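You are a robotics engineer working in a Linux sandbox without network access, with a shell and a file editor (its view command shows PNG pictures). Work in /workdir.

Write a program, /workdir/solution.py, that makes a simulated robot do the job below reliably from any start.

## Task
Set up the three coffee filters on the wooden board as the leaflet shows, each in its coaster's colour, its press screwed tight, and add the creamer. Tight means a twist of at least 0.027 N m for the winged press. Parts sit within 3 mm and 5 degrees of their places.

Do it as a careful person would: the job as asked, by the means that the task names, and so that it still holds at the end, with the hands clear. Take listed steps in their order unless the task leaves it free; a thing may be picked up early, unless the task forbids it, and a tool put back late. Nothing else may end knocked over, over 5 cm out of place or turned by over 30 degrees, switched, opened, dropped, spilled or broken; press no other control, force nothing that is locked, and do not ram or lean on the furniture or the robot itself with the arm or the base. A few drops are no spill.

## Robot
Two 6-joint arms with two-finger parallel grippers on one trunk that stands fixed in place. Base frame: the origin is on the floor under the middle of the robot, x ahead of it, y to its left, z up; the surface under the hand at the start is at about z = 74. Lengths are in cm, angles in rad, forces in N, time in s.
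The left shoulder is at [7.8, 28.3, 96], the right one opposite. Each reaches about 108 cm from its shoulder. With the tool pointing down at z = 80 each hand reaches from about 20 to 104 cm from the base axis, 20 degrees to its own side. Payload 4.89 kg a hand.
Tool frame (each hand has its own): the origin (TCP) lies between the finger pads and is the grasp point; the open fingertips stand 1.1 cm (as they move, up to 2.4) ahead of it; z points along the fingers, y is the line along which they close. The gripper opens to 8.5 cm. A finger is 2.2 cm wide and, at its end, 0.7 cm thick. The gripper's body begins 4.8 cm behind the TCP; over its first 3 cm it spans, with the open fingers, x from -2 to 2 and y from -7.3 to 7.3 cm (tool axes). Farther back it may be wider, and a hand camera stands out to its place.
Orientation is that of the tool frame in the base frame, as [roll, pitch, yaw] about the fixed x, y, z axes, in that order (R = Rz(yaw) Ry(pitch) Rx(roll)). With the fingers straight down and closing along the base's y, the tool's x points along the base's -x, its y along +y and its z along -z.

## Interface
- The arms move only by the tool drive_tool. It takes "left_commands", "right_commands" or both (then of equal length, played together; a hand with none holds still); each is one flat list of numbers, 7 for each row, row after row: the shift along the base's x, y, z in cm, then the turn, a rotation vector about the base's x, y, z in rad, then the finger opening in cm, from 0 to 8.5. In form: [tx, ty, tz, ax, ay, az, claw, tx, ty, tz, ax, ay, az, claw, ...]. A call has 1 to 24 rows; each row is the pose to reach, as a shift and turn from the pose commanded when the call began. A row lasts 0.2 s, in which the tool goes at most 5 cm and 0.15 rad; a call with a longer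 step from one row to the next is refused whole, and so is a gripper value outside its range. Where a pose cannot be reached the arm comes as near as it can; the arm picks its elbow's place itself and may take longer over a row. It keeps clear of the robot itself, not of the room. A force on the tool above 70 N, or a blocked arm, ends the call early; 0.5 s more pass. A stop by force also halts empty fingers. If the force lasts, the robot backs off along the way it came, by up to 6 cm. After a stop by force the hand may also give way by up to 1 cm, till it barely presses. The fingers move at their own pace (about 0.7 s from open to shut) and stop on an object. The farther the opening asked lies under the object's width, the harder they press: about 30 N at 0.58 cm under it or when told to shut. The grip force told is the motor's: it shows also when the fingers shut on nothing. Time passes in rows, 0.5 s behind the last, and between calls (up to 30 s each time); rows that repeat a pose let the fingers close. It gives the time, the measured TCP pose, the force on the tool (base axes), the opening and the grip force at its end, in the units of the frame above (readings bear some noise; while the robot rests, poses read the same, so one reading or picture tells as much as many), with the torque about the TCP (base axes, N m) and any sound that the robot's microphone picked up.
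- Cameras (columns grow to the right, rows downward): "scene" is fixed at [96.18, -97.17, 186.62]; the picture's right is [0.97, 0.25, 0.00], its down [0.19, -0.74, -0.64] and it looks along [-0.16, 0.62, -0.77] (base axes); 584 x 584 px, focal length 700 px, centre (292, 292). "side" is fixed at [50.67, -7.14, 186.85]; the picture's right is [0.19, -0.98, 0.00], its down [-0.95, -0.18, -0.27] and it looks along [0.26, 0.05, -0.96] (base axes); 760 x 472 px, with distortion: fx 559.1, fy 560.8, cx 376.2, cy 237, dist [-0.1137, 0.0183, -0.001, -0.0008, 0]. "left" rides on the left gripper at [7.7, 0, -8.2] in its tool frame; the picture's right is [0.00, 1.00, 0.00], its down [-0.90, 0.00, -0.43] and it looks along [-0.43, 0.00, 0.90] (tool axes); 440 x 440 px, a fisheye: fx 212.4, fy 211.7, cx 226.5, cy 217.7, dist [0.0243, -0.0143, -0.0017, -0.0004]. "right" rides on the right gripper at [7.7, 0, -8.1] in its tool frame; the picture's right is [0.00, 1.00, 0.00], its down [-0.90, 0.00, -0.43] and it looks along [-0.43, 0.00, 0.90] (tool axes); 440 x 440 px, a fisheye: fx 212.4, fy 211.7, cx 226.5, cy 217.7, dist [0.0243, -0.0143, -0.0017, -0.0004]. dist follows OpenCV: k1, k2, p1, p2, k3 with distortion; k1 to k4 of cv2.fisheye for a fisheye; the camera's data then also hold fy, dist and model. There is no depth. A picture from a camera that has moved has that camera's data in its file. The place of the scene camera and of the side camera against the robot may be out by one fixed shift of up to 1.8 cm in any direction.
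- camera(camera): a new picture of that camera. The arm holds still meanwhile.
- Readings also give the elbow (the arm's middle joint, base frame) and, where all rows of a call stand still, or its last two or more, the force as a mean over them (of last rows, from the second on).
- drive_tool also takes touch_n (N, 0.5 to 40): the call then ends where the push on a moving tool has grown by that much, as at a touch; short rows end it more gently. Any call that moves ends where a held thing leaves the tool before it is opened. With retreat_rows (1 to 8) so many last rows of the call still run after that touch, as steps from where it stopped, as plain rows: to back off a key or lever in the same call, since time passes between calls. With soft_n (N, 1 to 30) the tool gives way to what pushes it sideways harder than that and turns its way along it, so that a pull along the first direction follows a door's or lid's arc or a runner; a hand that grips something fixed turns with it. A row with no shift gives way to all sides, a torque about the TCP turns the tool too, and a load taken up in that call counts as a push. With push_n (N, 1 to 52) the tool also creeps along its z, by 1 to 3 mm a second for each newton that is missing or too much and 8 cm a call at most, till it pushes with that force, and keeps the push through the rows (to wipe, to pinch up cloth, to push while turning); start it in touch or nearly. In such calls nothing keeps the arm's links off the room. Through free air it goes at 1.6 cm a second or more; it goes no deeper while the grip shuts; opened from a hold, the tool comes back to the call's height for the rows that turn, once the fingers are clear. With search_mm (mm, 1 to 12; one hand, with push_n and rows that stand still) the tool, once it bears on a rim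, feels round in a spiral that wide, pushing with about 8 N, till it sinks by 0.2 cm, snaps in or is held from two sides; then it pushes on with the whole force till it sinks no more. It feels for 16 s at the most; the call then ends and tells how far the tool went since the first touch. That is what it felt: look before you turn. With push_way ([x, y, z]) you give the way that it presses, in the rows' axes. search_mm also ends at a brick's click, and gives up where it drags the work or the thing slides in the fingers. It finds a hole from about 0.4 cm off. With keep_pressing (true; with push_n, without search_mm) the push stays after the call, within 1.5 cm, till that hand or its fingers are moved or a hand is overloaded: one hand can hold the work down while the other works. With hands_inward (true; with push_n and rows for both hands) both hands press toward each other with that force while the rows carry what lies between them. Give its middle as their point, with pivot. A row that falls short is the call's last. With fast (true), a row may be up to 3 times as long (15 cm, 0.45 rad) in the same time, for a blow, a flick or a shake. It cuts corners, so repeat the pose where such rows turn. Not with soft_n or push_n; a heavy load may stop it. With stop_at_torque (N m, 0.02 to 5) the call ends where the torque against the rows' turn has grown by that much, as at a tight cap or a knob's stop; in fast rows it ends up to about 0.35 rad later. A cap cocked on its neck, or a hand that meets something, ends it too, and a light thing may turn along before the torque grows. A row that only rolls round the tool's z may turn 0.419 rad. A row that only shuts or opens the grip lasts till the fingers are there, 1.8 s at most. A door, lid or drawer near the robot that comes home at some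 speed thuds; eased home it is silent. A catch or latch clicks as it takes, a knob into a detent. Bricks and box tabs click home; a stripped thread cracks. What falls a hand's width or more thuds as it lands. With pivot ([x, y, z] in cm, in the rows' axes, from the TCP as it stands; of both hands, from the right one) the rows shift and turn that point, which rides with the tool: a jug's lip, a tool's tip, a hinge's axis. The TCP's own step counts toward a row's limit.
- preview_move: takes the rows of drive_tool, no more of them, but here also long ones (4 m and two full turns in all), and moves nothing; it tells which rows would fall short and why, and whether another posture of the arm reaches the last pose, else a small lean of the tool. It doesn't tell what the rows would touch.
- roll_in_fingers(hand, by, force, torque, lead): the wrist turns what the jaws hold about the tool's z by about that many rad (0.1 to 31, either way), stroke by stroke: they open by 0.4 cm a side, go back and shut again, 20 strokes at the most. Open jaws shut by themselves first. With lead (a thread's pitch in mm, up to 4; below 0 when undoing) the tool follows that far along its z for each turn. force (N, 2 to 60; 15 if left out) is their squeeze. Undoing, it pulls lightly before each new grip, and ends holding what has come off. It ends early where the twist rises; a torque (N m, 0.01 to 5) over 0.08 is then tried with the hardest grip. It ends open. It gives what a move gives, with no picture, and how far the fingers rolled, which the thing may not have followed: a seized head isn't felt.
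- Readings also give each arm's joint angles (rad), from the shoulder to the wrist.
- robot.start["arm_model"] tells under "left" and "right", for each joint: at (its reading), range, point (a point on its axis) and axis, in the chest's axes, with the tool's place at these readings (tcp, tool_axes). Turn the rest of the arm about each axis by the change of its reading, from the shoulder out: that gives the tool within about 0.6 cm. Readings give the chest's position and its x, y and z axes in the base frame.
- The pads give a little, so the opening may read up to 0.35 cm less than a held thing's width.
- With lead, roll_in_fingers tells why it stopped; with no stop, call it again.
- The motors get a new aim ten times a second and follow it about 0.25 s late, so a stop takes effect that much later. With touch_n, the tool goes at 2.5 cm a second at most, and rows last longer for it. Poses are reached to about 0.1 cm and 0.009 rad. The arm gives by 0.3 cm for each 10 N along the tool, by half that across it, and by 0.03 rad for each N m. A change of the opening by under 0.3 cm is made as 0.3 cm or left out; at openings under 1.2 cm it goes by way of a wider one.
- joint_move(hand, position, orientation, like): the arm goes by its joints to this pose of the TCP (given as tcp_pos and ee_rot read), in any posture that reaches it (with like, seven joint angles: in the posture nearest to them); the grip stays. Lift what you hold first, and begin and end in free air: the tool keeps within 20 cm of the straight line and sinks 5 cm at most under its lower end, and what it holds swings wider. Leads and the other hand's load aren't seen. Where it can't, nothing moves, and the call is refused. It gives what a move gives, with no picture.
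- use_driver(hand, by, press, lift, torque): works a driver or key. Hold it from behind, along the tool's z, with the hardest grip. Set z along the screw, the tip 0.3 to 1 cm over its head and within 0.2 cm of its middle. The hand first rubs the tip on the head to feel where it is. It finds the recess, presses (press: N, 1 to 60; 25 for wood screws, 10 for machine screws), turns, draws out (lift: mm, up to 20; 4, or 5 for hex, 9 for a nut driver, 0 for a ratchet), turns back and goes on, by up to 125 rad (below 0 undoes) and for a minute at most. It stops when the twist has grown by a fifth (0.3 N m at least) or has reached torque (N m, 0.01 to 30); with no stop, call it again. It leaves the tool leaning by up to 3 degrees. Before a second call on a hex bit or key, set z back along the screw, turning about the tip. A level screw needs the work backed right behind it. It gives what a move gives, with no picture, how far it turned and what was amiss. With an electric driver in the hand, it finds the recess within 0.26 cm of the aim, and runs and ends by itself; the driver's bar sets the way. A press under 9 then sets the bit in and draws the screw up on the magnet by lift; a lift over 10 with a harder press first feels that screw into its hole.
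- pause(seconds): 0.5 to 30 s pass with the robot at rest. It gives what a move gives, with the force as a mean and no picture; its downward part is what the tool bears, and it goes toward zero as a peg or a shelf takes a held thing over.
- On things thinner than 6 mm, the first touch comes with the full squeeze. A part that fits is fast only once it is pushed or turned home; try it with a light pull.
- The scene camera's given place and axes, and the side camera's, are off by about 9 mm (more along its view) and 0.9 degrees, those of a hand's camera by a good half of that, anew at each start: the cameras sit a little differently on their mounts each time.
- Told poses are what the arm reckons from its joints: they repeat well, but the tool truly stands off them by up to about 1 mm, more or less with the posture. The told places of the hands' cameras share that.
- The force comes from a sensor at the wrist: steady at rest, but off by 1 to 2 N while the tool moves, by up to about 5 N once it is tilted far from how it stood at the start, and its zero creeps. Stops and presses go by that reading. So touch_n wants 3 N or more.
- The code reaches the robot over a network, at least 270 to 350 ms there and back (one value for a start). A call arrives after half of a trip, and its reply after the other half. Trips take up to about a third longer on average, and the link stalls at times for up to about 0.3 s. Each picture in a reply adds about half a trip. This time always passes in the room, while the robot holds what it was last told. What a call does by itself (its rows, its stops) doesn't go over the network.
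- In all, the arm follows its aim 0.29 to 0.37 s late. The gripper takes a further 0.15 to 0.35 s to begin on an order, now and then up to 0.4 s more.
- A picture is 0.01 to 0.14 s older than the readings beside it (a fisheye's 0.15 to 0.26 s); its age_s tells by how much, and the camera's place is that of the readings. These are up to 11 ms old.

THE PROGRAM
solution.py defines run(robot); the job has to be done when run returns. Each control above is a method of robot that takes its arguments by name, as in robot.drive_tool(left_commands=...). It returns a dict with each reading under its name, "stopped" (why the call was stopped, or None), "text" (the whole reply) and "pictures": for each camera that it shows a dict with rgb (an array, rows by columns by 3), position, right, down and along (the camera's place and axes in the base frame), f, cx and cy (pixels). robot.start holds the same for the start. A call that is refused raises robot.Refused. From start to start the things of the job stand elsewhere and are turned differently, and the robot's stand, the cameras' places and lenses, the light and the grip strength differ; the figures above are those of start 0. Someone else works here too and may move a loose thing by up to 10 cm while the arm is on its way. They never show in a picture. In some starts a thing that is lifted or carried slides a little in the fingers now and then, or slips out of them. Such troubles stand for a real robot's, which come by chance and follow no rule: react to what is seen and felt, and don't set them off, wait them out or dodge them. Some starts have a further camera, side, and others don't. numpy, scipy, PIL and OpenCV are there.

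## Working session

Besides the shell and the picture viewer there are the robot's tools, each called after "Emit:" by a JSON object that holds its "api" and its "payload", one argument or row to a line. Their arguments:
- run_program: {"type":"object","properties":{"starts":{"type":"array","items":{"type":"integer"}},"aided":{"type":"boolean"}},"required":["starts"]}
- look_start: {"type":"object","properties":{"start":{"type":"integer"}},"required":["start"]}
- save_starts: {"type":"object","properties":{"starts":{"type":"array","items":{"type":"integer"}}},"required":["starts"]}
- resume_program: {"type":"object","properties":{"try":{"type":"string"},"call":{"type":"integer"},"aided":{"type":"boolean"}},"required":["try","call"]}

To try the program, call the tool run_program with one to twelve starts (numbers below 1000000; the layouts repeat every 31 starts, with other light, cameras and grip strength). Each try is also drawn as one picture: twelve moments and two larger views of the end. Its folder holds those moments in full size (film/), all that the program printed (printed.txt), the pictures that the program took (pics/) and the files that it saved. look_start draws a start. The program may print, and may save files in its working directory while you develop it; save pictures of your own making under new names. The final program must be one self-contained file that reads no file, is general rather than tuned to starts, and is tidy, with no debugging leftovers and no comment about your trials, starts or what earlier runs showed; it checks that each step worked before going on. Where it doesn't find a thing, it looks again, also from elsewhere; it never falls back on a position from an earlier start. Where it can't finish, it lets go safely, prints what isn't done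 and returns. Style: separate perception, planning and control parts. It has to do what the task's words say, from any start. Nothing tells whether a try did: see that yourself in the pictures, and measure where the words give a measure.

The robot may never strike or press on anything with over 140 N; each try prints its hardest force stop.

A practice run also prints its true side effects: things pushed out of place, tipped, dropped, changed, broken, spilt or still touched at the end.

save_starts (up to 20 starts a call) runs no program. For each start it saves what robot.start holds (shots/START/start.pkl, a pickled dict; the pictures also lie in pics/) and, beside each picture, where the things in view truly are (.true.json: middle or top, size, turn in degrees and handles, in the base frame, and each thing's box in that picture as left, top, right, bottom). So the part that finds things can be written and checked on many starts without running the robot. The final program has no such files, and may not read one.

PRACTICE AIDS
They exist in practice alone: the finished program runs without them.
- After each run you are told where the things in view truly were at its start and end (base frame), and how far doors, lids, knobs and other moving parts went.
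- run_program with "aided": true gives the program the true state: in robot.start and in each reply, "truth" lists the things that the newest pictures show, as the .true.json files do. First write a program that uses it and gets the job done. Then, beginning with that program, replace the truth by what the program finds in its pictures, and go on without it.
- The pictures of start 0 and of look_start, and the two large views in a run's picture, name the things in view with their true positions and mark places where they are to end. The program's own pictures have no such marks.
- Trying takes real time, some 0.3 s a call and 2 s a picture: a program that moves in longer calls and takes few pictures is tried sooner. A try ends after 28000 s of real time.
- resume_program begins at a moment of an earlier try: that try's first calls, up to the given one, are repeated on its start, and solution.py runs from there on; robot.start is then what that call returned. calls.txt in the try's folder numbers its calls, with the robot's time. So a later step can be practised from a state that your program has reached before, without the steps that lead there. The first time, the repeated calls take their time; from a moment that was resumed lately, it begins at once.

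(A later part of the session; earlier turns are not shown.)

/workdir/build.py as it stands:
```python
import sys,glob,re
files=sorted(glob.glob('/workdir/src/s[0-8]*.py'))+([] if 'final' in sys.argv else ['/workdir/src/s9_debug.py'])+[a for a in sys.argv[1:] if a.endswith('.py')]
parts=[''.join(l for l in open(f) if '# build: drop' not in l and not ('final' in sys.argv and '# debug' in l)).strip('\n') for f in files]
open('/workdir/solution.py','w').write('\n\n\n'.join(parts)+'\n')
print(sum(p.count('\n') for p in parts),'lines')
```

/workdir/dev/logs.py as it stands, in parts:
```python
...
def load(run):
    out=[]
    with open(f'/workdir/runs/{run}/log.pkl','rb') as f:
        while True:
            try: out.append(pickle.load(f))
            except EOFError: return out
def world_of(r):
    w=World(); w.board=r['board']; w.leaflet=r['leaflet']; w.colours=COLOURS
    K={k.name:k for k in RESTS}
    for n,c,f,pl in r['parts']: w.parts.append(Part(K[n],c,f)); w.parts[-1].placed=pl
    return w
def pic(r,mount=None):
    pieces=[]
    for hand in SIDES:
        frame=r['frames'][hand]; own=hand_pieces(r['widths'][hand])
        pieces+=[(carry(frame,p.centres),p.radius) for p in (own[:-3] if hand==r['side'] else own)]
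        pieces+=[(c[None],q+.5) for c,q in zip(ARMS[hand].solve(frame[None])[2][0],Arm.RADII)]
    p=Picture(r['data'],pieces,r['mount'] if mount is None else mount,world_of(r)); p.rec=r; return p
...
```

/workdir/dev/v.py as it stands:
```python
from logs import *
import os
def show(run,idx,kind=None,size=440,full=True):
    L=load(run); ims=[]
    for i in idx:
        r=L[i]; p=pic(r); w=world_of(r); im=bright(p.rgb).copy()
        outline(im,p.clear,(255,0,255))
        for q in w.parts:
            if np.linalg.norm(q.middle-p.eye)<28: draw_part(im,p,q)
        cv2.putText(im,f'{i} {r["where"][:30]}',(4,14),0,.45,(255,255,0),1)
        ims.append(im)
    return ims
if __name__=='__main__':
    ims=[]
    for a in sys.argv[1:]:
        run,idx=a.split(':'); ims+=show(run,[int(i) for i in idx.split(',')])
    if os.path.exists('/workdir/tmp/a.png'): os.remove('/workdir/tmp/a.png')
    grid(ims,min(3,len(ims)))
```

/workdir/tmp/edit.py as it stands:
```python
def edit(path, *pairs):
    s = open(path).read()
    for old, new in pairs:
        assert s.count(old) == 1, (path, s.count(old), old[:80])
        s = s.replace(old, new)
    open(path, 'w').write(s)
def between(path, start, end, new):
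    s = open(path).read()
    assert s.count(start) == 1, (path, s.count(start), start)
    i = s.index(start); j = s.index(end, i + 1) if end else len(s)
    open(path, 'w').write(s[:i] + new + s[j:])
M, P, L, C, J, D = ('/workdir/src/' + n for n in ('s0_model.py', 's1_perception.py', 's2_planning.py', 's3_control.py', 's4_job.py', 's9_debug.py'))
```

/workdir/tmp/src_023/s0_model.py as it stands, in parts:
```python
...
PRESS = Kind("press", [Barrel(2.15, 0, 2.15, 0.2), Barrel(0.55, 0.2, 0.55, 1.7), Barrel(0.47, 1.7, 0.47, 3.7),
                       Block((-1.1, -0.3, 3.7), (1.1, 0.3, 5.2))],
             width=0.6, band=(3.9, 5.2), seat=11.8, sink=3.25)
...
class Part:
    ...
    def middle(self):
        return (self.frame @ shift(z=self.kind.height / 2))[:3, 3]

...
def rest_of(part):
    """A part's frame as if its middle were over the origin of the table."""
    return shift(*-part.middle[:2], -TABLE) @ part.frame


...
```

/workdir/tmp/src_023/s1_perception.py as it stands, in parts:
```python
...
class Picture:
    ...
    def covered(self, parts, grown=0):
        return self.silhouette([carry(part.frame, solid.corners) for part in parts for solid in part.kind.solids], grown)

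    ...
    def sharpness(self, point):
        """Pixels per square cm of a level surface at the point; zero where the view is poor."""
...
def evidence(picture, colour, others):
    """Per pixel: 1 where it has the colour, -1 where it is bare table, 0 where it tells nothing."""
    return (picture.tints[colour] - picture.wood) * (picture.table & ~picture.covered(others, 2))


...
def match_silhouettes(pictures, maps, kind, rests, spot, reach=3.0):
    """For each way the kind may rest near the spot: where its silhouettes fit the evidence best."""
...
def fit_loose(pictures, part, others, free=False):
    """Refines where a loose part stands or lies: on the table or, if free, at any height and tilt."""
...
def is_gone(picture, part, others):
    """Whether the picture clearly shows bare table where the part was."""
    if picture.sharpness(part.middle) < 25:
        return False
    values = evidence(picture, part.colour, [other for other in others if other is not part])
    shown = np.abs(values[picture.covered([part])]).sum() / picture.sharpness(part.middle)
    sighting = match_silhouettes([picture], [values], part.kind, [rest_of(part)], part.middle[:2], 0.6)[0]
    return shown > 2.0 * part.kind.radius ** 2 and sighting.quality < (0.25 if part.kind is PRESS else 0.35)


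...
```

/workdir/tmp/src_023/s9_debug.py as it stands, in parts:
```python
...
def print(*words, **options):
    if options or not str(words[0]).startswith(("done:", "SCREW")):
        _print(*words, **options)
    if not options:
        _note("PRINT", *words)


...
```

Emit:
{"api": "run_program", "payload": {
  "starts": [3,7,8,11,13,14,15,16],
  "aided": true
}}

```text
start 3: the program ran to its end; ended at 1287 s after 584 calls; force stops 0; side effects: none; picture: runs/023_start3/film.png
truly, at the start (base frame, cm): short glass middle [92.2, 34.1, 77.8], turned -160.0 degrees; red drip plate middle [84.9, -13.9, 74.9], turned -94.0 degrees; red brewing cup middle [92.7, -24.8, 76.7], turned 65.0 degrees; red phin lid middle [58.1, 17.6, 75.9], turned -125.0 degrees; short glass middle [77.5, 20.7, 77.8], turned -111.0 degrees; gold drip plate middle [71.8, -39.2, 74.9], turned -172.0 degrees; gold brewing cup middle [97.6, -42.3, 76.7], turned 105.0 degrees; gold phin lid middle [58.5, -10.8, 75.9], turned 172.0 degrees; short glass middle [84.8, 9.2, 77.8], turned -51.0 degrees; blue drip plate middle [87.4, -2.2, 74.9], turned -3.0 degrees; blue brewing cup middle [84.0, -35.2, 76.7], turned -108.0 degrees; blue phin lid middle [86.5, 24.4, 75.9], turned -163.0 degrees; china creamer middle [70.2, 32.3, 76.5], turned 32.0 degrees; winged press middle [55.2, -22.9, 75.6], turned -168.0 degrees; winged press middle [76.6, -55.3, 75.6], turned 111.0 degrees; winged press middle [58.8, -48.2, 75.6], turned 86.0 degrees
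truly, at the end (base frame, cm): short glass middle [73.1, -20.4, 79.6], turned 62.0 degrees; red drip plate middle [73.0, 0.6, 83.6], turned 102.0 degrees; red brewing cup middle [73.1, 0.5, 86.3], turned -91.0 degrees; red phin lid middle [73.0, 0.6, 90.3], turned -140.0 degrees; short glass middle [73.1, -10.0, 79.6], turned -172.0 degrees; gold drip plate middle [73.0, -10.0, 83.6], turned -14.0 degrees; gold brewing cup middle [73.0, -9.9, 86.3], turned -90.0 degrees; gold phin lid middle [73.0, -10.0, 90.3], turned -144.0 degrees; short glass middle [73.0, 0.5, 79.6], turned -53.0 degrees; blue drip plate middle [73.0, -20.5, 83.6], turned 107.0 degrees; blue brewing cup middle [73.0, -20.6, 86.3], turned 89.0 degrees; blue phin lid middle [73.0, -20.5, 90.3], turned 108.0 degrees; china creamer middle [73.1, -28.0, 78.3], turned -73.0 degrees; winged press middle [73.1, 0.5, 87.4], turned 151.0 degrees; winged press middle [73.0, -20.6, 87.4], turned 123.0 degrees; winged press middle [73.0, -9.9, 87.4], turned -29.0 degrees
cpu 53.4 sim 1286.3

start 7: the program ran to its end; ended at 1629 s after 723 calls; force stops 0; side effects: none; picture: runs/023_start7/film.png
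truly, at the start (base frame, cm): short glass middle [94.9, 23.0, 77.8], turned -60.0 degrees; red drip plate middle [60.9, -4.2, 74.9], turned 4.0 degrees; red brewing cup middle [94.0, -26.0, 76.7], turned 88.0 degrees; red phin lid middle [83.0, 23.9, 75.9], turned 34.0 degrees; short glass middle [92.8, 44.4, 77.8], turned 48.0 degrees; gold drip plate middle [95.4, -15.4, 74.9], turned 8.0 degrees; gold brewing cup middle [81.0, -43.2, 76.7], turned 128.0 degrees; gold phin lid middle [97.9, -0.3, 75.9], turned 104.0 degrees; short glass middle [55.1, 6.5, 77.8], turned -148.0 degrees; blue drip plate middle [92.1, 10.0, 74.9], turned 87.0 degrees; blue brewing cup middle [78.3, -28.7, 76.7], turned -123.0 degrees; blue phin lid middle [74.8, 33.7, 75.9], turned -25.0 degrees; china creamer middle [74.9, 44.5, 76.5], turned 72.0 degrees; winged press middle [107.1, -37.1, 75.6], turned 121.0 degrees; winged press middle [66.9, -38.1, 75.6], turned -180.0 degrees; winged press middle [96.8, -42.4, 75.6], turned -64.0 degrees
truly, at the end (base frame, cm): short glass middle [78.0, 0.0, 79.6], turned -104.0 degrees; red drip plate middle [77.9, 10.5, 83.6], turned 155.0 degrees; red brewing cup middle [78.0, 10.5, 86.3], turned -90.0 degrees; red phin lid middle [78.0, 10.6, 90.3], turned -11.0 degrees; short glass middle [78.1, -10.5, 79.6], turned -73.0 degrees; gold drip plate middle [78.0, 0.0, 83.6], turned 108.0 degrees; gold brewing cup middle [78.0, 0.0, 86.3], turned 90.0 degrees; gold phin lid middle [78.0, 0.0, 90.3], turned 134.0 degrees; short glass middle [78.0, 10.4, 79.6], turned -120.0 degrees; blue drip plate middle [78.0, -10.5, 83.6], turned -147.0 degrees; blue brewing cup middle [78.0, -10.5, 86.3], turned 91.0 degrees; blue phin lid middle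 [77.9, -10.4, 90.3], turned -101.0 degrees; china creamer middle [78.1, -18.0, 78.3], turned -51.0 degrees; winged press middle [78.0, -10.5, 87.4], turned 167.0 degrees; winged press middle [78.0, 10.5, 87.4], turned 138.0 degrees; winged press middle [78.0, 0.0, 87.4], turned 107.0 degrees
the gold drip plate is not where it was
trouble with the cup of the red filter: it slipped out of the fingers
cpu 101.5 sim 1628.7

start 8: the program ran to its end; ended at 1507 s after 683 calls; force stops 0; side effects: none; picture: runs/023_start8/film.png
truly, at the start (base frame, cm): short glass middle [87.3, 20.9, 77.8], turned -27.0 degrees; red drip plate middle [92.1, -12.6, 74.9], turned -98.0 degrees; red brewing cup middle [95.4, -36.8, 76.7], turned -84.0 degrees; red phin lid middle [77.4, 23.2, 75.9], turned 157.0 degrees; short glass middle [68.5, 33.7, 77.8], turned -32.0 degrees; gold drip plate middle [91.8, -26.1, 74.9], turned 167.0 degrees; gold brewing cup middle [99.1, -47.6, 76.7], turned -124.0 degrees; gold phin lid middle [63.0, 18.1, 75.9], turned 20.0 degrees; short glass middle [76.4, 13.8, 77.8], turned 144.0 degrees; blue drip plate middle [93.4, 2.3, 74.9], turned -104.0 degrees; blue brewing cup middle [59.7, -27.0, 76.7], turned 76.0 degrees; blue phin lid middle [96.4, 35.9, 75.9], turned -88.0 degrees; china creamer middle [82.2, 32.4, 76.5], turned -96.0 degrees; winged press middle [84.4, -53.9, 75.6], turned -176.0 degrees; winged press middle [71.2, -47.7, 75.6], turned 123.0 degrees; winged press middle [78.6, -39.1, 75.6], turned 145.0 degrees
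truly, at the end (base frame, cm): short glass middle [78.1, -10.0, 79.6], turned -74.0 degrees; red drip plate middle [77.9, 0.5, 83.6], turned -63.0 degrees; red brewing cup middle [77.9, 0.5, 86.3], turned -91.0 degrees; red phin lid middle [77.9, 0.4, 90.3], turned 111.0 degrees; short glass middle [78.0, -20.5, 79.6], turned -153.0 degrees; gold drip plate middle [78.1, -10.1, 83.6], turned -24.0 degrees; gold brewing cup middle [78.2, -10.2, 86.3], turned 88.0 degrees; gold phin lid middle [78.0, -10.2, 90.3], turned -24.0 degrees; short glass middle [78.0, 0.5, 79.6], turned 143.0 degrees; blue drip plate middle [78.0, -20.5, 83.6], turned 24.0 degrees; blue brewing cup middle [78.0, -20.5, 86.3], turned -90.0 degrees; blue phin lid middle [77.9, -20.4, 90.3], turned 152.0 degrees; china creamer middle [78.0, -28.1, 78.3], turned 160.0 degrees; winged press middle [78.2, -10.2, 87.4], turned -150.0 degrees; winged press middle [77.9, 0.5, 87.4], turned 5.0 degrees
trouble with the press of the red filter: it slipped out of the fingers
trouble with the lid of the gold filter: it slipped out of the fingers
cpu 79.1 sim 1507.0

start 11: the program ran to its end; ended at 1474 s after 671 calls; force stops 0; side effects: none; picture: runs/023_start11/film.png
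truly, at the start (base frame, cm): short glass middle [98.1, 32.0, 77.8], turned 87.0 degrees; red drip plate middle [87.7, 2.0, 74.9], turned 55.0 degrees; red brewing cup middle [76.5, -27.5, 76.7], turned 102.0 degrees; red phin lid middle [76.6, 35.6, 75.9], turned -174.0 degrees; short glass middle [55.8, 29.4, 77.8], turned -131.0 degrees; gold drip plate middle [89.3, -15.5, 74.9], turned -101.0 degrees; gold brewing cup middle [75.5, -48.1, 76.7], turned 176.0 degrees; gold phin lid middle [65.1, 49.0, 75.9], turned 66.0 degrees; short glass middle [59.5, 9.1, 77.8], turned -126.0 degrees; blue drip plate middle [88.4, 19.8, 74.9], turned 77.0 degrees; blue brewing cup middle [50.8, -10.6, 76.7], turned 99.0 degrees; blue phin lid middle [66.5, 39.1, 75.9], turned 162.0 degrees; china creamer middle [90.5, 40.6, 76.5], turned -48.0 degrees; winged press middle [102.0, -31.6, 75.6], turned 174.0 degrees; winged press middle [55.0, -22.4, 75.6], turned 158.0 degrees; winged press middle [65.5, -41.4, 75.6], turned -37.0 degrees
truly, at the end (base frame, cm): short glass middle [73.1, -5.6, 79.6], turned 7.0 degrees; red drip plate middle [73.1, 15.5, 83.6], turned 146.0 degrees; red brewing cup middle [73.1, 15.5, 86.3], turned -90.0 degrees; red phin lid middle [73.0, 15.5, 90.3], turned -156.0 degrees; short glass middle [73.1, 5.0, 79.6], turned 166.0 degrees; gold drip plate middle [73.1, 4.9, 83.6], turned -33.0 degrees; gold brewing cup middle [73.1, 4.9, 86.3], turned -90.0 degrees; gold phin lid middle [73.1, 5.0, 90.3], turned -25.0 degrees; short glass middle [73.2, 15.5, 79.6], turned -158.0 degrees; blue drip plate middle [73.0, -5.5, 83.6], turned 148.0 degrees; blue brewing cup middle [72.9, -5.5, 86.3], turned 91.0 degrees; blue phin lid middle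 [72.9, -5.5, 90.3], turned 119.0 degrees; china creamer middle [73.0, -13.1, 78.3], turned 10.0 degrees; winged press middle [73.1, 15.5, 87.4], turned 0.0 degrees; winged press middle [73.1, 4.9, 87.4], turned -12.0 degrees; winged press middle [72.9, -5.5, 87.4], turned 47.0 degrees
the gold drip plate is not where it was
cpu 80.2 sim 1473.5

start 13: the program ran to its end; ended at 1576 s after 686 calls; force stops 0; side effects: none; picture: runs/023_start13/film.png
truly, at the start (base frame, cm): short glass middle [97.0, 31.8, 77.8], turned 58.0 degrees; red drip plate middle [89.1, 0.9, 74.9], turned -103.0 degrees; red brewing cup middle [95.3, -42.6, 76.7], turned 24.0 degrees; red phin lid middle [83.6, 31.0, 75.9], turned -122.0 degrees; short glass middle [94.0, 22.1, 77.8], turned -65.0 degrees; gold drip plate middle [86.0, -19.9, 74.9], turned -90.0 degrees; gold brewing cup middle [57.1, -29.6, 76.7], turned -166.0 degrees; gold phin lid middle [74.0, 39.9, 75.9], turned -3.0 degrees; short glass middle [81.3, 20.3, 77.8], turned -94.0 degrees; blue drip plate middle [87.9, 11.5, 74.9], turned 179.0 degrees; blue brewing cup middle [83.3, -30.8, 76.7], turned -168.0 degrees; blue phin lid middle [68.7, 25.3, 75.9], turned -15.0 degrees; china creamer middle [79.3, 49.3, 76.5], turned 25.0 degrees; winged press middle [70.7, -33.0, 75.6], turned 179.0 degrees; winged press middle [75.5, -46.7, 75.6], turned -104.0 degrees; winged press middle [59.7, -7.5, 75.6], turned 37.0 degrees
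truly, at the end (base frame, cm): short glass middle [73.1, -10.6, 79.6], turned -20.0 degrees; red drip plate middle [73.1, 10.5, 83.6], turned 10.0 degrees; red brewing cup middle [73.2, 10.5, 86.3], turned -91.0 degrees; red phin lid middle [73.1, 10.5, 90.3], turned -92.0 degrees; short glass middle [73.2, -0.1, 79.6], turned -113.0 degrees; gold drip plate middle [73.1, 0.0, 83.6], turned -22.0 degrees; gold brewing cup middle [73.2, -0.1, 86.3], turned -89.0 degrees; gold phin lid middle [73.1, 0.0, 90.3], turned -94.0 degrees; short glass middle [73.1, 10.5, 79.6], turned -126.0 degrees; blue drip plate middle [73.1, -10.6, 83.6], turned -142.0 degrees; blue brewing cup middle [73.0, -10.6, 86.3], turned -88.0 degrees; blue phin lid middle [72.9, -10.6, 90.3], turned 31.0 degrees; china creamer middle [73.0, -18.1, 78.3], turned -94.0 degrees; winged press middle [73.2, 10.5, 87.4], turned -15.0 degrees; winged press middle [73.0, -10.6, 87.4], turned 65.0 degrees; winged press middle [73.2, -0.1, 87.4], turned 106.0 degrees
cpu 106.3 sim 1575.7

start 14: the program ran to its end; ended at 1524 s after 666 calls; force stops 0; side effects: none; picture: runs/023_start14/film.png
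truly, at the start (base frame, cm): short glass middle [83.5, 29.0, 77.8], turned 144.0 degrees; red drip plate middle [88.1, -7.5, 74.9], turned -140.0 degrees; red brewing cup middle [95.7, -22.8, 76.7], turned -89.0 degrees; red phin lid middle [60.0, 35.8, 75.9], turned 102.0 degrees; short glass middle [70.9, 41.5, 77.8], turned -173.0 degrees; gold drip plate middle [58.9, -4.3, 74.9], turned 4.0 degrees; gold brewing cup middle [79.3, -28.0, 76.7], turned -55.0 degrees; gold phin lid middle [93.6, 33.7, 75.9], turned 169.0 degrees; short glass middle [52.2, 18.0, 77.8], turned 77.0 degrees; blue drip plate middle [87.4, 12.7, 74.9], turned 122.0 degrees; blue brewing cup middle [60.5, -19.3, 76.7], turned -177.0 degrees; blue phin lid middle [54.5, 6.1, 75.9], turned 155.0 degrees; china creamer middle [71.4, 26.0, 76.5], turned 25.0 degrees; winged press middle [96.1, -38.4, 75.6], turned 165.0 degrees; winged press middle [65.5, -30.8, 75.6], turned -54.0 degrees; winged press middle [86.0, -37.3, 75.6], turned 10.0 degrees
truly, at the end (base frame, cm): short glass middle [73.1, 15.5, 79.6], turned 97.0 degrees; red drip plate middle [73.1, 15.4, 83.6], turned 48.0 degrees; red brewing cup middle [73.0, 15.4, 86.3], turned 90.0 degrees; red phin lid middle [72.9, 15.4, 90.3], turned 72.0 degrees; short glass middle [73.0, -5.5, 79.6], turned -114.0 degrees; gold drip plate middle [73.0, 5.0, 83.6], turned 28.0 degrees; gold brewing cup middle [73.1, 4.9, 86.3], turned -91.0 degrees; gold phin lid middle [73.0, 4.9, 90.3], turned 124.0 degrees; short glass middle [73.1, 5.0, 79.6], turned 60.0 degrees; blue drip plate middle [73.0, -5.4, 83.6], turned -135.0 degrees; blue brewing cup middle [73.1, -5.5, 86.3], turned -92.0 degrees; blue phin lid middle [73.0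, -5.5, 90.3], turned 124.0 degrees; china creamer middle [73.0, -13.1, 78.3], turned 39.0 degrees; winged press middle [73.0, 15.4, 87.4], turned 133.0 degrees; winged press middle [73.1, 4.9, 87.4], turned -30.0 degrees; winged press middle [73.1, -5.5, 87.4], turned 109.0 degrees
cpu 99.8 sim 1523.8

start 15: the program ran to its end; ended at 1608 s after 726 calls; force stops 0; side effects: none; picture: runs/023_start15/film.png
truly, at the start (base frame, cm): short glass middle [87.5, 27.0, 77.8], turned 120.0 degrees; red drip plate middle [86.8, 2.2, 74.9], turned -100.0 degrees; red brewing cup middle [76.7, -43.1, 76.7], turned 100.0 degrees; red phin lid middle [108.3, 32.5, 75.9], turned -93.0 degrees; short glass middle [75.8, 45.5, 77.8], turned -33.0 degrees; gold drip plate middle [86.6, -11.6, 74.9], turned 155.0 degrees; gold brewing cup middle [66.9, -34.3, 76.7], turned -26.0 degrees; gold phin lid middle [98.8, 30.7, 75.9], turned 115.0 degrees; short glass middle [73.5, 26.2, 77.8], turned 33.0 degrees; blue drip plate middle [89.8, 16.8, 74.9], turned -83.0 degrees; blue brewing cup middle [79.1, -25.9, 76.7], turned -162.0 degrees; blue phin lid middle [82.6, 36.3, 75.9], turned -94.0 degrees; china creamer middle [54.5, 21.4, 76.5], turned 140.0 degrees; winged press middle [56.2, -3.2, 75.6], turned 2.0 degrees; winged press middle [101.2, -29.2, 75.6], turned 160.0 degrees; winged press middle [89.1, -23.2, 75.6], turned -90.0 degrees
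truly, at the end (base frame, cm): short glass middle [73.1, 4.9, 79.6], turned 58.0 degrees; red drip plate middle [73.0, 15.5, 83.6], turned -18.0 degrees; red brewing cup middle [72.9, 15.5, 86.3], turned -91.0 degrees; red phin lid middle [73.0, 15.6, 90.3], turned 176.0 degrees; short glass middle [73.0, -5.5, 79.6], turned -126.0 degrees; gold drip plate middle [73.1, 5.0, 83.6], turned 145.0 degrees; gold brewing cup middle [73.1, 4.9, 86.3], turned -92.0 degrees; gold phin lid middle [73.1, 5.0, 90.3], turned 40.0 degrees; short glass middle [73.1, 15.4, 79.6], turned 0.0 degrees; blue drip plate middle [73.0, -5.5, 83.6], turned -104.0 degrees; blue brewing cup middle [72.9, -5.5, 86.3], turned -92.0 degrees; blue phin lid middle [73.0, -5.5, 90.3], turned 173.0 degrees; china creamer middle [73.0, -13.1, 78.3], turned 79.0 degrees; winged press middle [73.1, 4.9, 87.4], turned 66.0 degrees; winged press middle [72.9, 15.5, 87.4], turned 91.0 degrees; winged press middle [72.9, -5.5, 87.4], turned 149.0 degrees
the red cup is not where it was
trouble with the press of the red filter: the hand cannot reach the place as it holds the part
trouble with the press of the blue filter: it slipped out of the fingers
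cpu 93.0 sim 1607.4

start 16: the program ran to its end; ended at 2282 s after 971 calls; force stops 0; side effects: none; picture: runs/023_start16/film.png
truly, at the start (base frame, cm): short glass middle [107.0, 25.1, 77.8], turned -51.0 degrees; red drip plate middle [89.5, -12.2, 74.9], turned 136.0 degrees; red brewing cup middle [86.1, -36.1, 76.7], turned -52.0 degrees; red phin lid middle [79.1, 13.2, 75.9], turned -159.0 degrees; short glass middle [89.4, 30.1, 77.8], turned 157.0 degrees; gold drip plate middle [87.9, -24.2, 74.9], turned 90.0 degrees; gold brewing cup middle [86.9, -50.6, 76.7], turned 149.0 degrees; gold phin lid middle [60.4, 19.6, 75.9], turned -118.0 degrees; short glass middle [78.1, 38.1, 77.8], turned -119.0 degrees; blue drip plate middle [86.2, 0.5, 74.9], turned -101.0 degrees; blue brewing cup middle [58.3, -32.1, 76.7], turned -91.0 degrees; blue phin lid middle [60.6, -11.5, 75.9], turned -118.0 degrees; china creamer middle [105.1, 13.8, 76.5], turned 44.0 degrees; winged press middle [76.5, -38.8, 75.6], turned 151.0 degrees; winged press middle [55.8, -54.0, 75.6], turned -104.0 degrees; winged press middle [77.3, -50.4, 75.6], turned 142.0 degrees
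truly, at the end (base frame, cm): short glass middle [72.9, -20.5, 79.6], turned -111.0 degrees; red drip plate middle [73.0, 0.5, 83.6], turned 178.0 degrees; red brewing cup middle [72.9, 0.5, 86.3], turned 91.0 degrees; red phin lid middle [72.9, 0.5, 90.3], turned -176.0 degrees; short glass middle [73.1, 0.6, 79.6], turned -163.0 degrees; gold drip plate middle [73.0, -10.0, 83.6], turned 164.0 degrees; gold brewing cup middle [73.0, -10.1, 86.3], turned -90.0 degrees; gold phin lid middle [73.0, -10.0, 90.3], turned -164.0 degrees; short glass middle [73.0, -10.0, 79.6], turned 145.0 degrees; blue drip plate middle [72.9, -20.5, 83.6], turned -146.0 degrees; blue brewing cup middle [58.3, -32.1, 76.7], turned -91.0 degrees; blue phin lid middle [60.6, -11.5, 75.9], turned -118.0 degrees; china creamer middle [73.0, -28.0, 78.3], turned -12.0 degrees; winged press middle [73.0, -10.1, 87.4], turned -74.0 degrees; winged press middle [55.8, -54.0, 75.6], turned -104.0 degrees; winged press middle [72.9, 0.5, 87.4], turned -43.0 degrees
ss is no longer where it was
the table has changed
the press is no longer where it was
the table has changed
the press is no longer where it was
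the table has changed
trouble with the cup of the blue filter: the part could not be brought within reach
the press is no longer where it was
the table has changed
the press is no longer where it was
the table has changed
the press is no longer where it was
the table has changed
the press is no longer where it was
the table has changed
the press is no longer where it was
the table has changed
the press is no longer where it was
the table has changed
trouble with the cup of the blue filter: the part could not be brought within reach
the press is no longer where it was
the table has changed
the press is no longer where it was
the table has changed
the press is no longer where it was
the table has changed
the press is no longer where it was
the table has changed
the press is no longer where it was
the table has changed
the press is no longer where it was
the table has changed
trouble with the cup of the blue filter: the part could not be brought within reach
the press is no longer where it was
the table has changed
the press is no longer where it was
the table has changed
the press is no longer where it was
the table has changed
the press is no longer where it was
the table has changed
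the press is no longer where it was
the table has changed
the press is no longer where it was
the table has changed
trouble with the cup of the blue filter: the part could not be brought within reach
the press is no longer where it was
the table has changed
the press is no longer where it was
the table has changed
the press is no longer where it was
the table has changed
the press is no longer where it was
the table has changed
the press is no longer where it was
the table has changed
the press is no longer where it was
the table has changed
trouble with the cup of the blue filter: the part could not be brought within reach
the press is no longer where it was
the table has changed
the press is no longer where it was
the table has changed
the press is no longer where it was
the table has changed
the press is no longer where it was
the table has changed
the press is no longer where it was
the table has changed
the press is no longer where it was
the table has changed
trouble with the cup of the blue filter: the part could not be brought within reach
NOT DONE: the cup of the blue filter, and what comes after it there
cpu 315.6 sim 2281.4
```

```bash
cd /workdir && cat dev/tr.sh && grep -n PRINT runs/023_start16/trace.txt | grep -v "done:\|SCREW" | head -5; W=200 dev/tr.sh 023_start16 "no longer" 1 6 22
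```

```text
#!/bin/bash
# tr.sh run pattern nth before after
f=/workdir/runs/$1/trace.txt; n=$(grep -n "$2" $f | sed -n "${3:-1}p" | cut -d: -f1)
sed -n "$((n-${4:-20})),$((n+${5:-3}))p" $f | sed -e 's/follow<//; s/<do<run//; s/<attempt<work//; s/<set_up<attempt//; s/stopped in row/STOP/; s/true-believed/t-b/; s/  */ /g' | cut -c1-${W:-170}
325:[ 229   518.5] PRINT the press is no longer where it was
326:[ 229   518.5] PRINT the table has changed
340:[ 242   560.4] PRINT the press is no longer where it was
341:[ 242   560.4] PRINT the table has changed
354:[ 254   585.8] PRINT the press is no longer where it was
[ 226 512.3] STACK 1 gold cup {'loose': True} [0.07 0.03 0.01] support 0.72
[ 226 512.3] TRUTH stack gold cup t-b [ 0.09 0. -0.01] true [73.1, -10.1, 86.3] tilt 0 / 0.7 yaw -120.0 / -120
[ 226 512.3] PRINT done: the cup of the gold filter
[ 227 515.5] R 1 [ 73.04 -10.19 94.64] [90. -0. -0.] w 7.07 7.07 0.0 F [ 0.1 0.3 -0.7] Tz -0.02 open_to<pick<fetch<set_up
[ 228 518.5] R 10 [ 58.2 -32.09 86.22] [56. -0. -0.] w 7.07 7.07 0.1 F [ 0.1 0.5 -0.7] Tz -0.02 go<pick<fetch
[ 229 518.5] LOOK 61 right pick<fetch
[ 229 518.5] PRINT the press is no longer where it was
[ 229 518.5] PRINT the table has changed
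[ 230 521.8] R 8 [ 63.81 -45.87 93.84] [ 45. -30. 0.] w 7.07 7.07 0.0 F [-0.8 0. -1.9] Tz 0.01 go<look_at<circle_round
[ 231 523.4] R 1 [ 63.8 -45.86 93.81] [ 45. -30. 0.] w 8.5 8.52 0.0 F [-0.8 -0.3 -1.8] Tz 0.01 open_to<look_at<circle_round<search
[ 232 523.4] LOOK 62 right look_at<circle_round<search<fetch
[ 233 526.4] R 7 [ 70.88 -45.15 88.72] [ 30. -50. 0.] w 8.5 8.52 0.0 F [-0.7 -0.9 -1.3] Tz -0.06 go<look_at<circle_round
[ 234 526.4] LOOK 63 right look_at<circle_round<search<fetch
[ 235 529.7] R 6 [ 63.74 -49.43 87.81] [ 30. -30. -0.] w 8.5 8.52 0.0 F [-0.4 0.1 -1.2] Tz -0.01 go<look_at<circle_round
[ 236 529.7] LOOK 64 right look_at<circle_round<search<fetch
[ 237 533.3] R 10 [ 52.92 -55.67 90.52] [30. 20. 0.] w 8.5 8.52 0.1 F [1. 0.5 0. ] Tz 0.01 go<look_at<circle_round
[ 238 533.3] LOOK 65 right look_at<circle_round<search<fetch
[ 239 538.1] R 16 [ 54.09 -51.03 90.48] [-60. 20. -0.] w 8.5 8.52 0.0 F [-0.6 0.1 -1.1] Tz 0.01 go<look_at<circle_round
[ 240 538.1] LOOK 66 right look_at<circle_round<search<fetch
[ 241 560.4] R 19 [ 58.26 -32.11 86.15] [56. -0. -0.] w 8.5 8.52 0.0 F [ 0.1 0.2 -0.7] Tz 0.0 go<pick<fetch
[ 242 560.4] LOOK 67 right pick<fetch
[ 242 560.4] PRINT the press is no longer where it was
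[ 242 560.4] PRINT the table has changed
[ 243 563.5] R 8 [ 63.74 -45.89 93.77] [ 45. -30. 0.] w 8.5 8.52 0.0 F [-0.6 0.1 -1.8] Tz 0.02 go<look_at<circle_round
[ 244 563.5] LOOK 68 right look_at<circle_round<search<fetch
[ 245 566.6] R 7 [ 70.99 -45.16 88.77] [ 30. -50. -0.] w 8.5 8.52 0.1 F [-0.7 -0.9 -1.3] Tz -0.07 go<look_at<circle_round
[ 246 566.6] LOOK 69 right look_at<circle_round<search<fetch
[ 247 570.0] R 6 [ 63.77 -49.41 87.79] [ 30. -30. -0.] w 8.5 8.52 0.0 F [-0.7 -0.5 -0.7] Tz 0.0 go<look_at<circle_round
[ 248 570.0] LOOK 70 right look_at<circle_round<search<fetch
```

```bash
cd /workdir && W=220 dev/tr.sh 023_start15 "cannot reach" 1 22 22; grep -h SCREW runs/023_*/trace.txt | awk '{print $(NF-2),$(NF-1),$NF}' | tr '\n' ';'
```

```text
[ 222 494.0] TRUTH load blue cup t-b [ 0.14 -0.06 -0.01] true [78.6, -2.3, 91.8] tilt 1 / 1.3 yaw -120.0 / 60
[ 222 494.0] STACK 1 blue drip plate {} [-0.04 0.11 0.08] support 0.7
[ 222 494.0] TRUTH stack blue drip plate t-b [ 0.04 -0.05 0.03] true [72.9, -5.5, 83.6] tilt 0 / 0.0 yaw -128.0 / -45
[ 223 498.4] R 12 [72.91 -5.52 92.76] [60. -1. -0.] w 4.27 5.04 24.6 F [0.4 0.7 0.1] Tz 0.01 go<bring<set_up
[ 224 500.6] R 6 {'touch_n': 3.0} [72.92 -5.5 90.16] [60. -1. -0.] w 4.27 5.04 24.8 F [0.7 0.5 0. ] Tz 0.02 feel_to<<genexpr><bring<set_up
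[ 225 503.2] R 13 {'touch_n': 3.0} [72.96 -5.49 88.72] [60. -1. -0.] w 4.27 5.04 25.0 F [-0.1 1.2 0.7] Tz 0.02 STOP 9 (right hand): feel_to<<genexpr><bring<set_up
[ 226 504.7] R 1 [72.96 -5.49 88.72] [60. -1. -0.] w 6.44 6.44 0.0 F [0.1 1.1 0.5] Tz 0.02 open_to<release
[ 227 507.1] R 7 [72.92 -5.47 94.74] [60. -1. -0.] w 6.44 6.44 0.1 F [ 0.6 0.4 -0.6] Tz -0.02 shift_to<release<set_up
[ 228 507.1] LOOK 65 right set_up<do
[ 228 507.1] STACK 1 blue cup {'loose': True} [ 0.02 -0. 0.06] support 0.68
[ 228 507.1] TRUTH stack blue cup t-b [ 0.12 0.06 -0.06] true [73.0, -5.4, 86.3] tilt 0 / 0.3 yaw -106.0 / 75
[ 228 507.1] PRINT done: the cup of the blue filter
[ 229 513.9] R 18 [ 95.42 -27.24 83.35] [161. -42. 0.] w 6.44 6.44 0.1 F [ 2.1 -0.4 0. ] Tz -0.05 go<pick<make_room
[ 230 513.9] LOOK 66 right pick<make_room<fetch<set_up
[ 230 513.9] TRUTH regrip press t-b [-0.02 -0.01 -0.03] true [101.2, -29.2, 75.6] tilt 102 / 101.5 yaw 160.0 / -19
[ 231 516.0] R 1 [ 95.41 -27.22 83.35] [161. -42. 0.] w 2.6 2.64 0.1 F [ 2.3 -0.5 -0.1] Tz -0.05 open_to<pick<make_room<fetch
[ 232 517.8] R 4 [ 96.08 -27.44 81.5 ] [161. -42. 0.] w 2.6 2.64 0.1 F [2.3 0. 0.1] Tz -0.1 shift_to<pick<make_room
[ 233 521.2] R 12 {'touch_n': 4.0} [ 97.8 -27.99 76.79] [161. -42. 0.] w 2.6 2.64 0.1 F [2.2 0. 0.2] Tz -0.08 feel_to<pick<make_room<fetch
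[ 234 521.2] LOOK 67 right pick<make_room<fetch<set_up
[ 234 521.2] TRUTH regrip press t-b [-0.05 0.02 -0.03] true [101.2, -29.2, 75.6] tilt 102 / 101.5 yaw 160.0 / -19
[ 235 523.3] R 1 [ 97.8 -28. 76.79] [161. -41. 0.] w 0.0 0.6 26.3 F [ 1.9 -0.2 0.1] Tz -0.06 open_to<close_on<pick<make_room
[ 236 525.5] R 6 [ 97.81 -28.04 79.77] [161. -41. 0.] w 0.0 0.6 26.8 F [ 1.8 0. -0.5] Tz -0.1 shift_to<pick<make_room
[ 236 525.5] PRINT trouble with the press of the red filter: the hand cannot reach the place as it holds the part
[ 237 528.6] R 10 {'touch_n': 4.0} [ 97.82 -27.97 84.25] [161. -41. 0.] w 0.0 0.6 26.7 F [ 2.8 -0.4 -0.4] Tz -0.08 feel_to<put_away<attempt<free_hand
[ 238 528.6] LOOK 68 right put_away<attempt<free_hand<recover
[ 238 528.6] LOAD moved [-0.01 0.05 0.1 ] [-0. 0.2 -0. ]
[ 238 528.6] TRUTH load press t-b [-0.02 0.02 0.1 ] true [101.3, -29.2, 83.1] tilt 102 / 101.7 yaw 161.0 / -19
[ 239 535.4] R 23 [ 56.27 -16.42 80.8 ] [136. -41. 0.] w 0.0 0.6 26.7 F [ 2.6 -0.2 0.5] Tz -0.16 go<aim<bring
[ 240 537.2] R 4 [ 56.33 -16.42 78.77] [135. -41. 0.] w 0.0 0.6 26.5 F [1.7 0.1 0.7] Tz -0.11 go<aim<bring
[ 241 537.2] LOOK 69 right aim<bring<put_aside<put_away
[ 241 537.2] LOAD moved [-0. 0.03 -0.05] [ 0. 0. -0.]
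[ 241 537.2] TRUTH load press t-b [0.01 0.07 0.06] true [58.9, -19.0, 77.6] tilt 102 / 101.6 yaw 134.0 / -46
[ 242 541.7] R 13 [ 56.35 -16.38 78.77] [135. -41. -1.] w 0.0 0.6 26.6 F [2.1 0.2 1.2] Tz -0.15 go<bring<put_aside
[ 243 543.2] R 3 {'touch_n': 3.0} [ 56.36 -16.35 77.49] [136. -41. 0.] w 0.0 0.6 26.4 F [ 1.4 -0.2 0.7] Tz -0.08 feel_to<<genexpr><bring<put_aside
[ 244 545.2] R 10 {'touch_n': 3.0} [ 56.35 -16.36 76.78] [136. -41. 0.] w 0.0 0.6 26.7 F [2.5 0.2 2.7] Tz -0.17 STOP 6 (right hand): feel_to<<genexpr><bring<put_aside
[ 245 546.8] R 1 [ 56.35 -16.36 76.79] [136. -41. 0.] w 2.0 2.0 0.1 F [2.1 0.6 2. ] Tz -0.19 open_to<release<put_aside<put_away
[ 246 549.2] R 7 [ 54.86 -14.92 82.39] [136. -41. 0.] w 2.0 2.0 0.1 F [ 1.5 -0.3 0.5] Tz -0.11 shift_to<release<put_aside
[ 247 552.2] R 9 [ 50.84 -11.03 93.87] [135. -30. -0.] w 2.0 2.0 0.1 F [ 2.1 -0.1 0.1] Tz -0.1 go<look_at<circle_round
[ 248 553.9] R 1 [ 50.83 -11.03 93.87] [135. -30. -0.] w 8.5 8.52 0.1 F [ 2. 0.1 -0.1] Tz -0.11 open_to<look_at<circle_round<search
[ 249 553.9] LOOK 70 right look_at<circle_round<search<put_aside
[ 250 558.3] R 14 [ 56.83 -26.64 95.53] [75. 20. 0.] w 8.5 8.52 0.1 F [ 0.3 1.4 -0.9] Tz -0.05 go<look_at<circle_round
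[ 251 558.3] LOOK 71 right look_at<circle_round<search<put_aside
[ 252 561.4] R 6 [ 59.44 -17.07 90.74] [75. -0. -0.] w 8.5 8.52 0.0 F [-0.4 0.2 -0.5] Tz -0.01 go<look_at<circle_round
[ 253 561.4] LOOK 72 right look_at<circle_round<search<put_aside
[ 254 564.1] R 6 [ 58.01 -22.32 90.49] [75. 20. -0.] w 8.5 8.52 0.0 F [ 0.2 1.4 -1.2] Tz -0.03 go<look_at<circle_round
-1 False 14.0;0 False 14.0;2 False 14.0;80 False 14.0;90 True 14.0;1 False 14.0;-1 False 14.0;2 False 14.0;85 False 14.0;-89 True 14.0;1 False 14.0;-1 False 14.0;3 False 14.0;81 False 14.0;-88 True 14.0;0 False 14.0;2 False 14.0;0 False 14.0;80 False 14.0;-89 True 14.0;1 False 14.0;0 False 14.0;1 False 14.0;83 False 14.0;-89 True 14.0;1 False 14.0;-1 False 14.0;5 False 14.0;85 False 14.0;89 True 14.0;2 False 14.0;0 False 14.0;2 False 14.0;81 False 14.0;-88 True 14.0;1 False 14.0;2 False 14.0;1 False 14.0;81 False 14.0;-89 True 14.0;2 False 14.0;0 False 14.0;10 False 14.0;88 False 14.0;-88 True 14.0;1 False 14.0;0 False 14.0;2 False 14.0;82 False 14.0;-90 True 14.0;0 False 14.0;1 False 14.0;-1 False 14.0;86 False 14.0;-89 True 14.0;0 False 14.0;1 False 14.0;0 False 14.0;85 False 14.0;-90 True 14.0;2 False 14.0;-2 False 14.0;3 False 14.0;-89 False 14.0;-86 True 14.0;1 False 14.0;1 False 14.0;1 False 14.0;84 False 14.0;-88 True 14.0;0 False 14.0;1 False 14.0;0 False 14.0;85 False 14.0;-90 True 14.0;1 False 14.0;3 False 14.0;-2 False 14.0;82 False 14.0;-89 True 14.0;0 False 14.0;2 False 14.0;-2 False 14.0;85 False 14.0;90 True 14.0;2 False 14.0;2 False 14.0;0 False 14.0;81 False 14.0;86 True 14.0;0 False 14.0;0 False 14.0;1 False 14.0;84 False 14.0;-89 True 14.0;-1 False 14.0;1 False 14.0;11 False 14.0;90 False 14.0;-88 True 14.0;1 False 14.0;1 False 14.0;1 False 14.0;86 False 14.0;-89 True 14.0;0 False 14.0;0 False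 14.0;1 False 14.0;85 False 14.0;-89 True 14.0;-2 False 14.0;4 False 14.0;-2 False 14.0;83 False 14.0;-90 True 14.0;
```

```bash
cd /workdir/dev && cat > t_gone.py <<'EOF'
from logs import *
def true_for(part,truth):
    c=[t for t in truth or [] if t['name'].split()[-1]==part.kind.name.split()[-1] and part.colour in (t['name'].split()[0],'grey')]
    return min((np.linalg.norm(np.array(t['centre'])-part.middle) for t in c),default=None)
def measure(picture,part,others):
    values = evidence(picture, part.colour, [other for other in others if other is not part])
    shown = np.abs(values[picture.covered([part])]).sum() / picture.sharpness(part.middle)
    sighting = match_silhouettes([picture], [values], part.kind, [rest_of(part)], part.middle[:2], 0.6)[0]
    return shown/part.kind.radius**2,sighting.quality,fit_loose([picture],part,others)[1].support
if __name__=='__main__':
  for run in sys.argv[1:]:
    for r in load(run)[:110]:
        if not r['where'].startswith('pick') or not r['truth']: continue
        w=world_of(r); p=pic(r)
        for part in w.parts:
            if part.placed or not part.on_table or p.sharpness(part.middle)<25: continue
            s,q,sup=measure(p,part,w.parts); d=true_for(part,r['truth'])
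            print(run,r['index'],part.kind.name[-5:],'%.1f'%(-1 if d is None else d),'sharp %.0f shown %.1f q %.2f sup %.2f'%(p.sharpness(part.middle),s,q,sup))
EOF
export OMP_NUM_THREADS=1; (python3 t_gone.py 023_start3 023_start7 023_start8 023_start11 > ../tmp/o1 & python3 t_gone.py 023_start13 023_start14 023_start15 023_start16 > ../tmp/o2; wait); cat ../tmp/o1 ../tmp/o2 | wc -l; cat ../tmp/o1 ../tmp/o2 | awk '$8>1.5 && ($10<0.45 || $4>1 || $4<0)' | head -60; python3 v.py 023_start16:61,62,65
```

```text
562
023_start7 46 plate 8.1 sharp 180 shown 3.4 q -0.91 sup 0.09
023_start11 40 plate 7.5 sharp 203 shown 3.2 q -0.88 sup 0.10
023_start13 28 eamer 0.2 sharp 116 shown 6.7 q 0.00 sup 0.43
023_start13 42 press 0.2 sharp 80 shown 1.6 q 0.23 sup 0.50
023_start13 62 press 0.2 sharp 68 shown 3.1 q 0.43 sup 0.54
023_start14 60 press 0.0 sharp 870 shown 2.5 q 0.36 sup 0.71
023_start15 48 cup 8.8 sharp 185 shown 4.1 q -0.89 sup 0.10
023_start16 61 press 0.1 sharp 60 shown 2.9 q -0.49 sup 0.50
023_start16 67 press 0.0 sharp 60 shown 2.7 q -0.47 sup 0.48
023_start16 73 press 0.1 sharp 61 shown 2.6 q -0.34 sup 0.53
023_start16 79 press 0.1 sharp 61 shown 2.7 q -0.40 sup 0.54
023_start16 85 press 0.0 sharp 60 shown 2.5 q -0.48 sup 0.55
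023_start16 91 press 0.1 sharp 61 shown 2.6 q -0.42 sup 0.54
023_start16 98 press 0.0 sharp 60 shown 2.5 q -0.42 sup 0.58
023_start16 104 press 0.0 sharp 60 shown 2.6 q -0.37 sup 0.54
```

View /workdir/tmp/a.png

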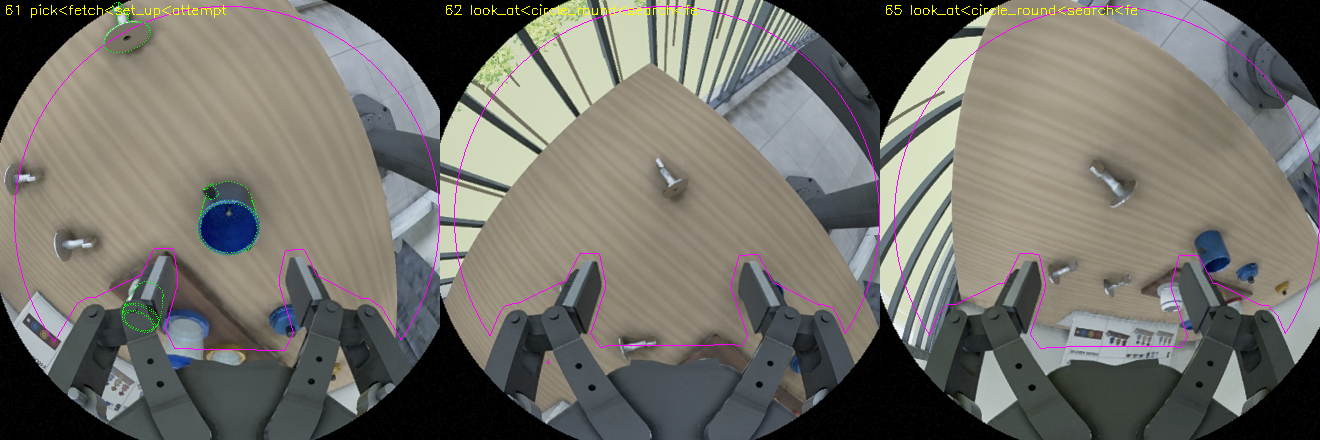

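```bash
cd /workdir && cat > tmp/p5.py <<'EOF'
from edit import *
edit(P,
('''    return shown > 2.0 * part.kind.radius ** 2 and sighting.quality < (0.25 if part.kind is PRESS else 0.35)
''', '''    return (shown > 2.0 * part.kind.radius ** 2 and sighting.quality < 0.25
            and fit_loose([picture], part, others)[1].support < 0.28)
'''),
('''    """Whether the picture clearly shows bare table where the part was."""''',
 '''    """Whether the picture clearly shows bare table, and no outline, where the part was."""'''))
EOF
cd tmp && python3 p5.py && cd .. && python3 build.py && cat dev/moves.py | head -30
```

```text
2354 lines
"""when did the things truly move, as seen in the looks' truth (not held)"""
from logs import *
for run in sys.argv[1:]:
    last={}
    for r in load(run):
        seen=Counter()
        for t in r['truth'] or []:
            n=t['name']
            if n.split()[-1] not in('glass','plate','cup','lid','creamer','press'): continue
            c=np.array(t['centre'])
            prev=last.setdefault(n,[])
            if not any(np.linalg.norm(c-p)<0.35 for p in prev):
                held=r['load'] is not None and np.linalg.norm(c-r['frames'][r['side']][:3,3])<6
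                if not held:
                    if r['index']>19: print(run,r['index'],round(r['time']),n,c,'tilt',t['tilt'],r['where'][:40])
                    prev.append(c)
```

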